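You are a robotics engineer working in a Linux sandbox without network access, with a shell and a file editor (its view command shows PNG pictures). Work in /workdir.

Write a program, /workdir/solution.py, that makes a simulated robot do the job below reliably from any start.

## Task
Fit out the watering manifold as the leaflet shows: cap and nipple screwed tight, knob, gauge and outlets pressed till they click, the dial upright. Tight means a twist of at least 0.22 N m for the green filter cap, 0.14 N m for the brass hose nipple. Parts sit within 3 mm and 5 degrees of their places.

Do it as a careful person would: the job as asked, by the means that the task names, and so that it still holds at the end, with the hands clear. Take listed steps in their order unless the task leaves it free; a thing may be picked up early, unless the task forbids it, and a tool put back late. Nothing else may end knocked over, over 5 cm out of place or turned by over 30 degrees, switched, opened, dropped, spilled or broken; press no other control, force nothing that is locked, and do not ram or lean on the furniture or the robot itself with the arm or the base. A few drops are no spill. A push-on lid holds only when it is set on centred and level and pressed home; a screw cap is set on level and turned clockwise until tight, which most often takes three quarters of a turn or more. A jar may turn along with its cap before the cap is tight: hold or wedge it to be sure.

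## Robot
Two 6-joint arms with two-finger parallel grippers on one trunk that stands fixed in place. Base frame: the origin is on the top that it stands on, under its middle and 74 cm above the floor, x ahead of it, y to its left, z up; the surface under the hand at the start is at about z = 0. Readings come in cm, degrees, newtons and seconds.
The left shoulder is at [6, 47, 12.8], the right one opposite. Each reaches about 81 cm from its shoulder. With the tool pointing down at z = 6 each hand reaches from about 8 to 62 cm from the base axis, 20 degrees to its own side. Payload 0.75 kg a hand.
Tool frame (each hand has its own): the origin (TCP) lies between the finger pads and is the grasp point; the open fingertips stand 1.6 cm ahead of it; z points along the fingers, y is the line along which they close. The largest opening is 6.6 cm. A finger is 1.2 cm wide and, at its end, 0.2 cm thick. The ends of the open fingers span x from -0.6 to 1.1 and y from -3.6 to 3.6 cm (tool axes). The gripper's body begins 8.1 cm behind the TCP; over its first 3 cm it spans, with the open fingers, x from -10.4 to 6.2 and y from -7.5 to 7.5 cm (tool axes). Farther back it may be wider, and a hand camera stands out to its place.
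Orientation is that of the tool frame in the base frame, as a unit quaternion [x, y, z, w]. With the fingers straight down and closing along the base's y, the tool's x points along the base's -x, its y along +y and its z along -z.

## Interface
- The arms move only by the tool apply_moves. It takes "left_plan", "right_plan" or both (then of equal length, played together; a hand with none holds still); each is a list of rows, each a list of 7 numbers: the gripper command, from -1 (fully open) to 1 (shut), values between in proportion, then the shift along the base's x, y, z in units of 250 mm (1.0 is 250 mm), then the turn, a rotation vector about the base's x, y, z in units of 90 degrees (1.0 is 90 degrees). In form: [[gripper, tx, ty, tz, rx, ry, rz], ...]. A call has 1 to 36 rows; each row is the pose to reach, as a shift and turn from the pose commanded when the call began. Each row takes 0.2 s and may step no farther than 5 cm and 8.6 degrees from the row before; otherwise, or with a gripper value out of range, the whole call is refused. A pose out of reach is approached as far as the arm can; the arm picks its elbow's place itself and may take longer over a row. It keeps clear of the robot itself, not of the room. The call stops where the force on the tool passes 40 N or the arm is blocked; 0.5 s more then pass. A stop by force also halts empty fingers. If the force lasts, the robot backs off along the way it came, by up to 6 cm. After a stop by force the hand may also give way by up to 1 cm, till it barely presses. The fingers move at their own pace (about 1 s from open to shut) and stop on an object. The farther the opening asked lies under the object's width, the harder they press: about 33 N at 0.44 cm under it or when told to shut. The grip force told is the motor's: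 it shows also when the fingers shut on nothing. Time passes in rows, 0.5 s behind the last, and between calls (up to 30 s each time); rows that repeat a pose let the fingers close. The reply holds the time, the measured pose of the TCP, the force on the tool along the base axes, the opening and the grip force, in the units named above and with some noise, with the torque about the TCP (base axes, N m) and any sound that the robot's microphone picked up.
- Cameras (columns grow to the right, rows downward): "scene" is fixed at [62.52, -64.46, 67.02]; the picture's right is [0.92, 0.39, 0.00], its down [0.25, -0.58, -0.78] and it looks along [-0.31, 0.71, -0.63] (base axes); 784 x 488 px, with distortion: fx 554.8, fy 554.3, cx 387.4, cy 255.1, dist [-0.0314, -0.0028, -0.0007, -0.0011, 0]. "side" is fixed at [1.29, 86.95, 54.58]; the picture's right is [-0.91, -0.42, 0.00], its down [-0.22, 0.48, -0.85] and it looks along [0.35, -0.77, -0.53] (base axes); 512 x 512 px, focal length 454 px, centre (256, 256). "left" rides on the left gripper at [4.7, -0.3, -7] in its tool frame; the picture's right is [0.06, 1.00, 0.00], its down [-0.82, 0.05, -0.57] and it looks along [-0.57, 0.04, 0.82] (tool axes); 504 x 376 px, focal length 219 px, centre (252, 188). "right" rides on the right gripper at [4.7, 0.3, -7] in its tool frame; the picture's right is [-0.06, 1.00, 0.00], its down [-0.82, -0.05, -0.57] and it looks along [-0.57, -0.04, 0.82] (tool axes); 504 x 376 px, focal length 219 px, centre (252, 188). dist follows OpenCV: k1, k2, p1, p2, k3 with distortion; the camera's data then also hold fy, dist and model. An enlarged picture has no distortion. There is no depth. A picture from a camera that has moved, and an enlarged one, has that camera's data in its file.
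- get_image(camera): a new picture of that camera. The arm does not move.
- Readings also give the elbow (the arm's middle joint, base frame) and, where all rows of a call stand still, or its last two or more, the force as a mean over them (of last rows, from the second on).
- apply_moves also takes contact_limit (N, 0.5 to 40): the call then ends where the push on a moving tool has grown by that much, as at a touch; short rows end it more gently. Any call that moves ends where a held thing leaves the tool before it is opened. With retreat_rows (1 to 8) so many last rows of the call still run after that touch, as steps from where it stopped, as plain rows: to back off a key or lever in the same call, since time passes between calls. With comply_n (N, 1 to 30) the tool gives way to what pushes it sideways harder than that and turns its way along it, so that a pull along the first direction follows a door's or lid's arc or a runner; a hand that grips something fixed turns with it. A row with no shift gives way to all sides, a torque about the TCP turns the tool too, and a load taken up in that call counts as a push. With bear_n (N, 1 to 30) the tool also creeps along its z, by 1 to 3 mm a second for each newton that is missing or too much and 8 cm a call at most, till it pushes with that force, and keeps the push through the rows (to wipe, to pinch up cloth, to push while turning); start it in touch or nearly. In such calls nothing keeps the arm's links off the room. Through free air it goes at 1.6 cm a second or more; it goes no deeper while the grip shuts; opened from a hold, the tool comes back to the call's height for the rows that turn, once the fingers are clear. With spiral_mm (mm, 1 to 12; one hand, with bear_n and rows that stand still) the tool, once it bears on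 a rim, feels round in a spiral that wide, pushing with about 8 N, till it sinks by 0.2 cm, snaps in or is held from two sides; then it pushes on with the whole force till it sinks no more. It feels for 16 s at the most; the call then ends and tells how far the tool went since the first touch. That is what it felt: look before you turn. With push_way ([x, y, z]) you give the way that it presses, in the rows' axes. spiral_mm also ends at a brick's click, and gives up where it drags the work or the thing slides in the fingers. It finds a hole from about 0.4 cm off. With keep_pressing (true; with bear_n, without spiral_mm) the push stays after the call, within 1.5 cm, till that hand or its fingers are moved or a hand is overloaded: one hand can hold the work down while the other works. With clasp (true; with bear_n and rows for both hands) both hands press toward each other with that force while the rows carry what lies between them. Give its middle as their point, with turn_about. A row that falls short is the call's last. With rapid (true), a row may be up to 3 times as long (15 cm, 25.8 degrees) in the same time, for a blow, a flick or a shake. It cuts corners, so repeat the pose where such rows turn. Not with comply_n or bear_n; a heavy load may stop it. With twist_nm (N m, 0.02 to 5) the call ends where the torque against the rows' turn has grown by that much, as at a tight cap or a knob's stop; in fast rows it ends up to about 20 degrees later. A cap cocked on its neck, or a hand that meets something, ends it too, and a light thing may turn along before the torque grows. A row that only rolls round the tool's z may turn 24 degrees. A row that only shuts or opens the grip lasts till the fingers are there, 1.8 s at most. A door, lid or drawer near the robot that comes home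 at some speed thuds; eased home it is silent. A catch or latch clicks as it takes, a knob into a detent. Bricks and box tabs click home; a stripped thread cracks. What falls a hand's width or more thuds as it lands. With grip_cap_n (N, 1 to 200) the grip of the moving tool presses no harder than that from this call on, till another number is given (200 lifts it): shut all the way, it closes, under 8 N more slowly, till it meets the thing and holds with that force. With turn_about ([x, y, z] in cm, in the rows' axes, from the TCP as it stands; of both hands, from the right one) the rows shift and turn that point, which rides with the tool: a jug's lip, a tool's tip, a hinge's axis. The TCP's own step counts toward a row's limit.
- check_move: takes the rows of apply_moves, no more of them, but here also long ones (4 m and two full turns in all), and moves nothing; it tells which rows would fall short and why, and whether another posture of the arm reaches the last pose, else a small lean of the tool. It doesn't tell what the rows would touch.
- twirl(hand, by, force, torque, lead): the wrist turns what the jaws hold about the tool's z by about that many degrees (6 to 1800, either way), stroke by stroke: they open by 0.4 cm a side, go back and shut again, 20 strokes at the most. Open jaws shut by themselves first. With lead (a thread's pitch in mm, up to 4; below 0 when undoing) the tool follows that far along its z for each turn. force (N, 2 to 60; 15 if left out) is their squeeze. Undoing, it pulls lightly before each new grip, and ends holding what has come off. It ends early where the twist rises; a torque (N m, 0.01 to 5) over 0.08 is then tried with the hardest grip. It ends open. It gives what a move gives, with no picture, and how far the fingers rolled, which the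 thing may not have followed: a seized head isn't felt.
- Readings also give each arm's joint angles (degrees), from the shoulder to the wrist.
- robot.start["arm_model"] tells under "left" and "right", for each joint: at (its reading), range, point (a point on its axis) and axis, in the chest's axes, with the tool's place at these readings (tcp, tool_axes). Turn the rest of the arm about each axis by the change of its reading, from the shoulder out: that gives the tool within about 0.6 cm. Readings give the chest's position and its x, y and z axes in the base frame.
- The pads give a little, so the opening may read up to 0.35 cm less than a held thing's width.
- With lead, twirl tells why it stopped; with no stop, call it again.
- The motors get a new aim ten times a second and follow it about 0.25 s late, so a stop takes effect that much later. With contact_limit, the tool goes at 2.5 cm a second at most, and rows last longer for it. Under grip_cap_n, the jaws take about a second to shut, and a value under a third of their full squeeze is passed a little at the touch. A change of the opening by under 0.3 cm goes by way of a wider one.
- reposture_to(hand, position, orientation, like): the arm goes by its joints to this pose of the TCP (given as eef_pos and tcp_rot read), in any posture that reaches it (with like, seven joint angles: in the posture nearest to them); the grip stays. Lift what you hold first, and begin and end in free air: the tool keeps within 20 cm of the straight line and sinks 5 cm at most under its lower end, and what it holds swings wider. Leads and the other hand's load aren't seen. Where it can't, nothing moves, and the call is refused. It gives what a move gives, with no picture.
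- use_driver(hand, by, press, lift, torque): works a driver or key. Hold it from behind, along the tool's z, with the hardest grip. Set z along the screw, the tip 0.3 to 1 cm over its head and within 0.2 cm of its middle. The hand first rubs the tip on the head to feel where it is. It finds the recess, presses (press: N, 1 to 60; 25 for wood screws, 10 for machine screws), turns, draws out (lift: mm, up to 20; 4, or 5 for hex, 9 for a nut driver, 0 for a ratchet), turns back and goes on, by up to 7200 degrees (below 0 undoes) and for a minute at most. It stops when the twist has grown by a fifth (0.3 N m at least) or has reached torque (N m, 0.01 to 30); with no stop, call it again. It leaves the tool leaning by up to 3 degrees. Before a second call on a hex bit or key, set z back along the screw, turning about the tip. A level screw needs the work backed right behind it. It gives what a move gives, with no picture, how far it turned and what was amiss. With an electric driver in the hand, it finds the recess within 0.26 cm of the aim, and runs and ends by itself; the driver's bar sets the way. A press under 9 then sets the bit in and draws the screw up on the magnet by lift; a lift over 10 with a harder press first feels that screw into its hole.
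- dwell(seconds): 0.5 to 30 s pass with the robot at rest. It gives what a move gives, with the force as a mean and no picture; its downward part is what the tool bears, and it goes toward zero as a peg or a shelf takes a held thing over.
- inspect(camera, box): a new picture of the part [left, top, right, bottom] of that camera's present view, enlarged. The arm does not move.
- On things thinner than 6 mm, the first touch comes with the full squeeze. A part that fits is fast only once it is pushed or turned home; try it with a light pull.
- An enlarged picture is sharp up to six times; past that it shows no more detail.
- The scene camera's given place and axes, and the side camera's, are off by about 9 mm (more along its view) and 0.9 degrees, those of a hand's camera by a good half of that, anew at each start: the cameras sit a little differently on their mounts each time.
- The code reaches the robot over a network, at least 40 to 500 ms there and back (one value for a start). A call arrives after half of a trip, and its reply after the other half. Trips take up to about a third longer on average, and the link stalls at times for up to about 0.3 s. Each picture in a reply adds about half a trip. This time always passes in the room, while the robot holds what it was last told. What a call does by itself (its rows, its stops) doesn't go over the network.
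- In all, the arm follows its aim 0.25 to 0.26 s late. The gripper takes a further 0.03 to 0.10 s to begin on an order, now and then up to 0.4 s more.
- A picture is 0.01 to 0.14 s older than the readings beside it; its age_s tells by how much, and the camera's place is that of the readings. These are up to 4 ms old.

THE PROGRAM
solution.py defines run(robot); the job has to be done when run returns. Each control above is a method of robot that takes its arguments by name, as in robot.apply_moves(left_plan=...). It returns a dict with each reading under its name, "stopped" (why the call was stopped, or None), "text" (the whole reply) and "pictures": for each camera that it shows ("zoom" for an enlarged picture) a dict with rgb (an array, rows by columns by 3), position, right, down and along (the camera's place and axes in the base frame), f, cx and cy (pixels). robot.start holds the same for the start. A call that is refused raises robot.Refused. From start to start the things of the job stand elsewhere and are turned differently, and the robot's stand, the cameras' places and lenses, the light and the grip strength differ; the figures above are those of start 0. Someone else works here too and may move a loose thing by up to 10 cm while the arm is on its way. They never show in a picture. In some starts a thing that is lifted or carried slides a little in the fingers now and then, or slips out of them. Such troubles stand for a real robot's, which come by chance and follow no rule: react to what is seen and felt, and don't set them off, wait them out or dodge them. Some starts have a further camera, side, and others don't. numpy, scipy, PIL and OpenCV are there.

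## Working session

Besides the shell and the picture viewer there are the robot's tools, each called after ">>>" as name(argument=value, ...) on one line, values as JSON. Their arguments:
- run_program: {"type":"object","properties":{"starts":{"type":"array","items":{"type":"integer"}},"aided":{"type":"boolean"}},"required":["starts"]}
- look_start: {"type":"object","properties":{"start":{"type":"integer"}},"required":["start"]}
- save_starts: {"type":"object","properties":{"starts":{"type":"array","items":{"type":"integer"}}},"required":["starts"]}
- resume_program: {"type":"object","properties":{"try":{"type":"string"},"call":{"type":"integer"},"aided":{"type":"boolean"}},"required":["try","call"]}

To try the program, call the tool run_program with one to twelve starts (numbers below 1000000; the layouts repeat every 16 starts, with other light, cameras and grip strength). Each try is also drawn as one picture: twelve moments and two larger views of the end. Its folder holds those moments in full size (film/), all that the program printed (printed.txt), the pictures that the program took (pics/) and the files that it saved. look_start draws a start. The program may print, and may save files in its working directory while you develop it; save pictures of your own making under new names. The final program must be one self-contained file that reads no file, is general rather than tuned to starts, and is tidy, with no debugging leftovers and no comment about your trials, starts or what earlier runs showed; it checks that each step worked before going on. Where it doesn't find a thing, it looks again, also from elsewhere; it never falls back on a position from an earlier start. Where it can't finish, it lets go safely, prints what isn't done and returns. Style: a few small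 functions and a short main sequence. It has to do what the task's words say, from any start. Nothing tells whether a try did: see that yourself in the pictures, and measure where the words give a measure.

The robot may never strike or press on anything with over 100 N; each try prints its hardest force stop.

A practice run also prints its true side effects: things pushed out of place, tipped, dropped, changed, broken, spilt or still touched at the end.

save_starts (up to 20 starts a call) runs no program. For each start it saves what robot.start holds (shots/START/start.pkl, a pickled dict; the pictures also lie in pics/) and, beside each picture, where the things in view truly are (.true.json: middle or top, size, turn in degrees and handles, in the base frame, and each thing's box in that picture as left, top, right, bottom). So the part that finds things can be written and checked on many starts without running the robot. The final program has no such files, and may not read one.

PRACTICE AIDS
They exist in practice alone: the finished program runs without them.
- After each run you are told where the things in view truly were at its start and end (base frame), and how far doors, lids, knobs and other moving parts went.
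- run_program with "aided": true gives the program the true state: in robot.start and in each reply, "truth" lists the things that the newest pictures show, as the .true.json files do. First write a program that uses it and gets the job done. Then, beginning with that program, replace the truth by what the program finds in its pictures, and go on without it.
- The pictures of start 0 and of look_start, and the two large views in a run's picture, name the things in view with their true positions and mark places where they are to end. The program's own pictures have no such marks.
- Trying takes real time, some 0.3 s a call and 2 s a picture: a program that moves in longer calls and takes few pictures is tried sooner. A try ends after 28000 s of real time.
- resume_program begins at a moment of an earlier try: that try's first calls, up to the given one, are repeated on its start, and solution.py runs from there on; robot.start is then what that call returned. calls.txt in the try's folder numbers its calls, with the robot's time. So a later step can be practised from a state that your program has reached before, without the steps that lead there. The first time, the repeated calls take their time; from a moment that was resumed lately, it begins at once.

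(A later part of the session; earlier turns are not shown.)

View /workdir/tmp/s101.png

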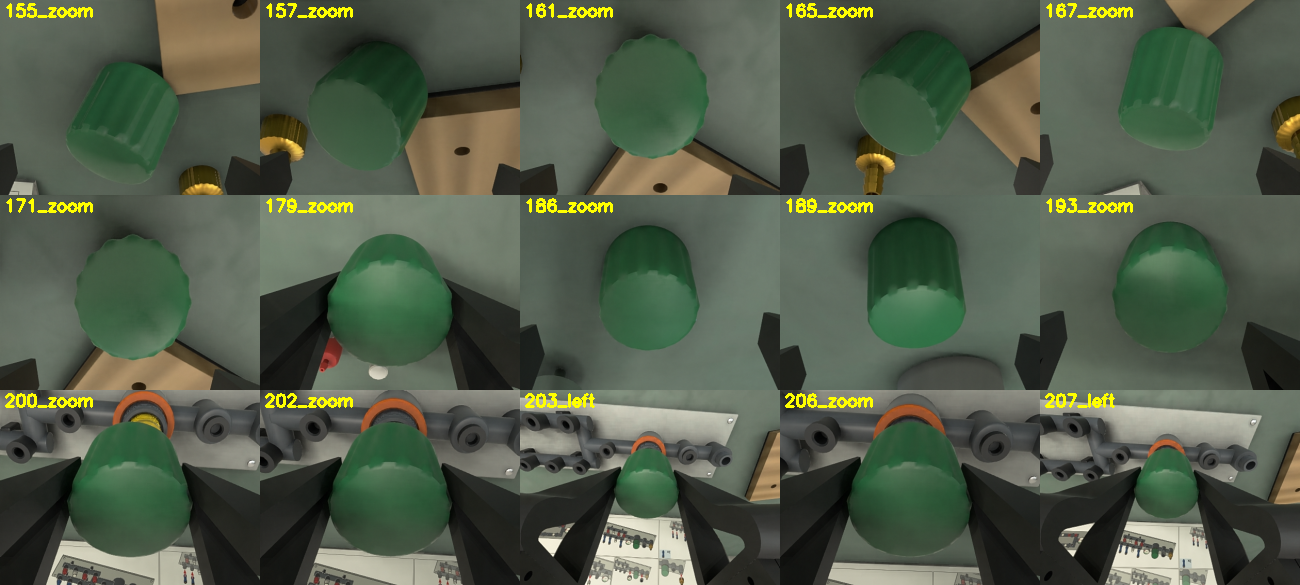

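View /workdir/tmp/s108.png

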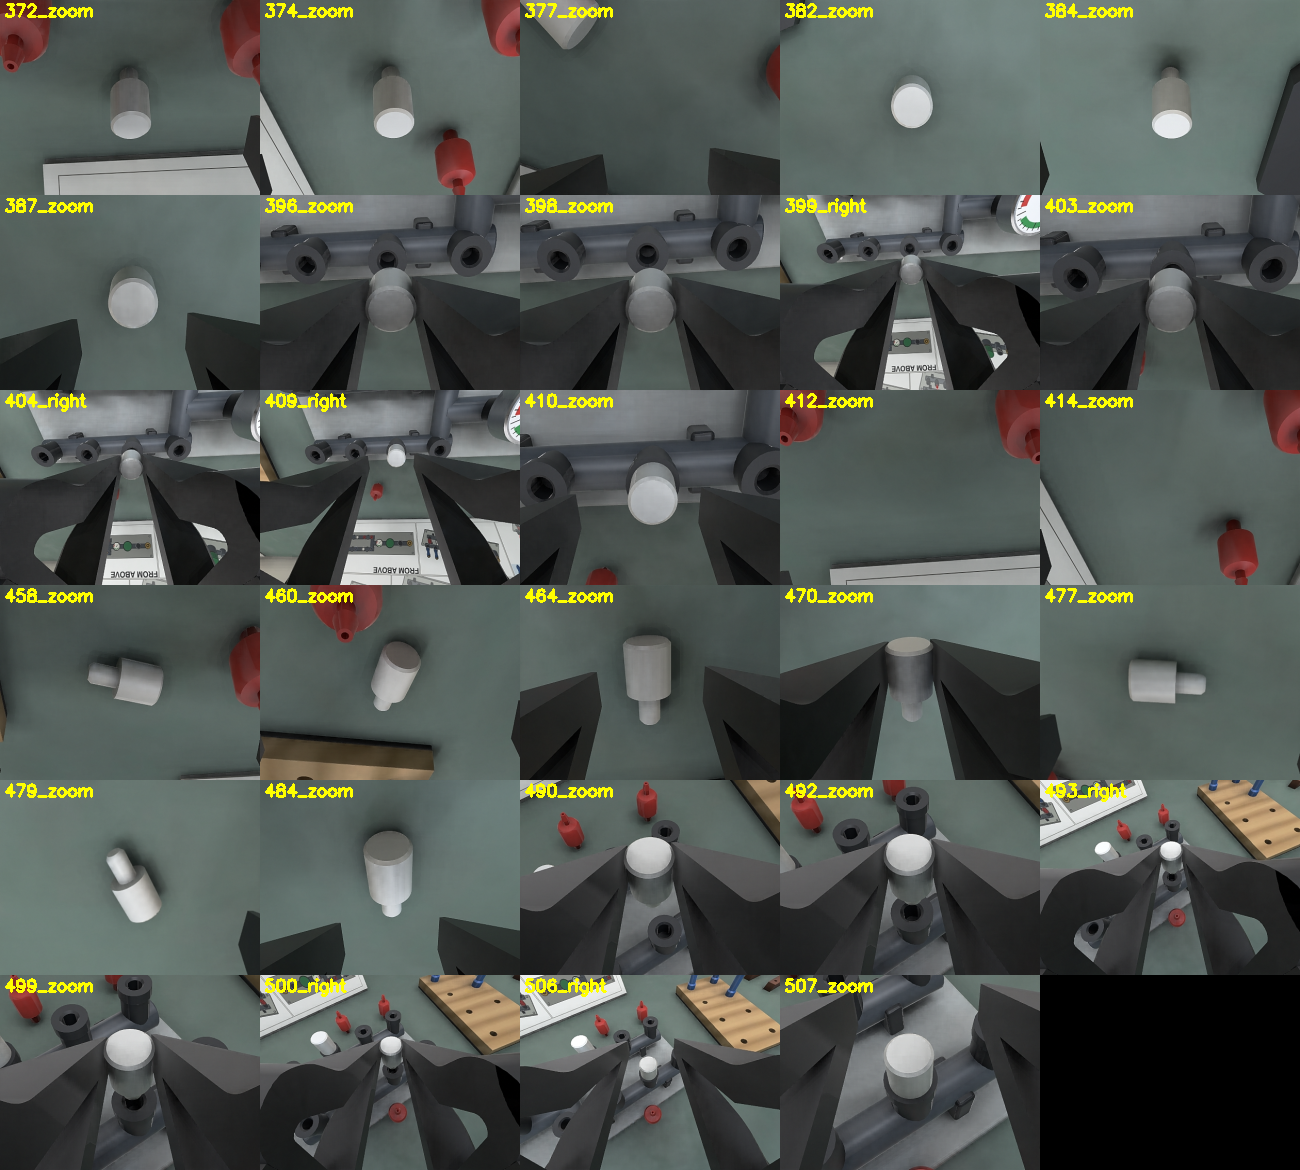

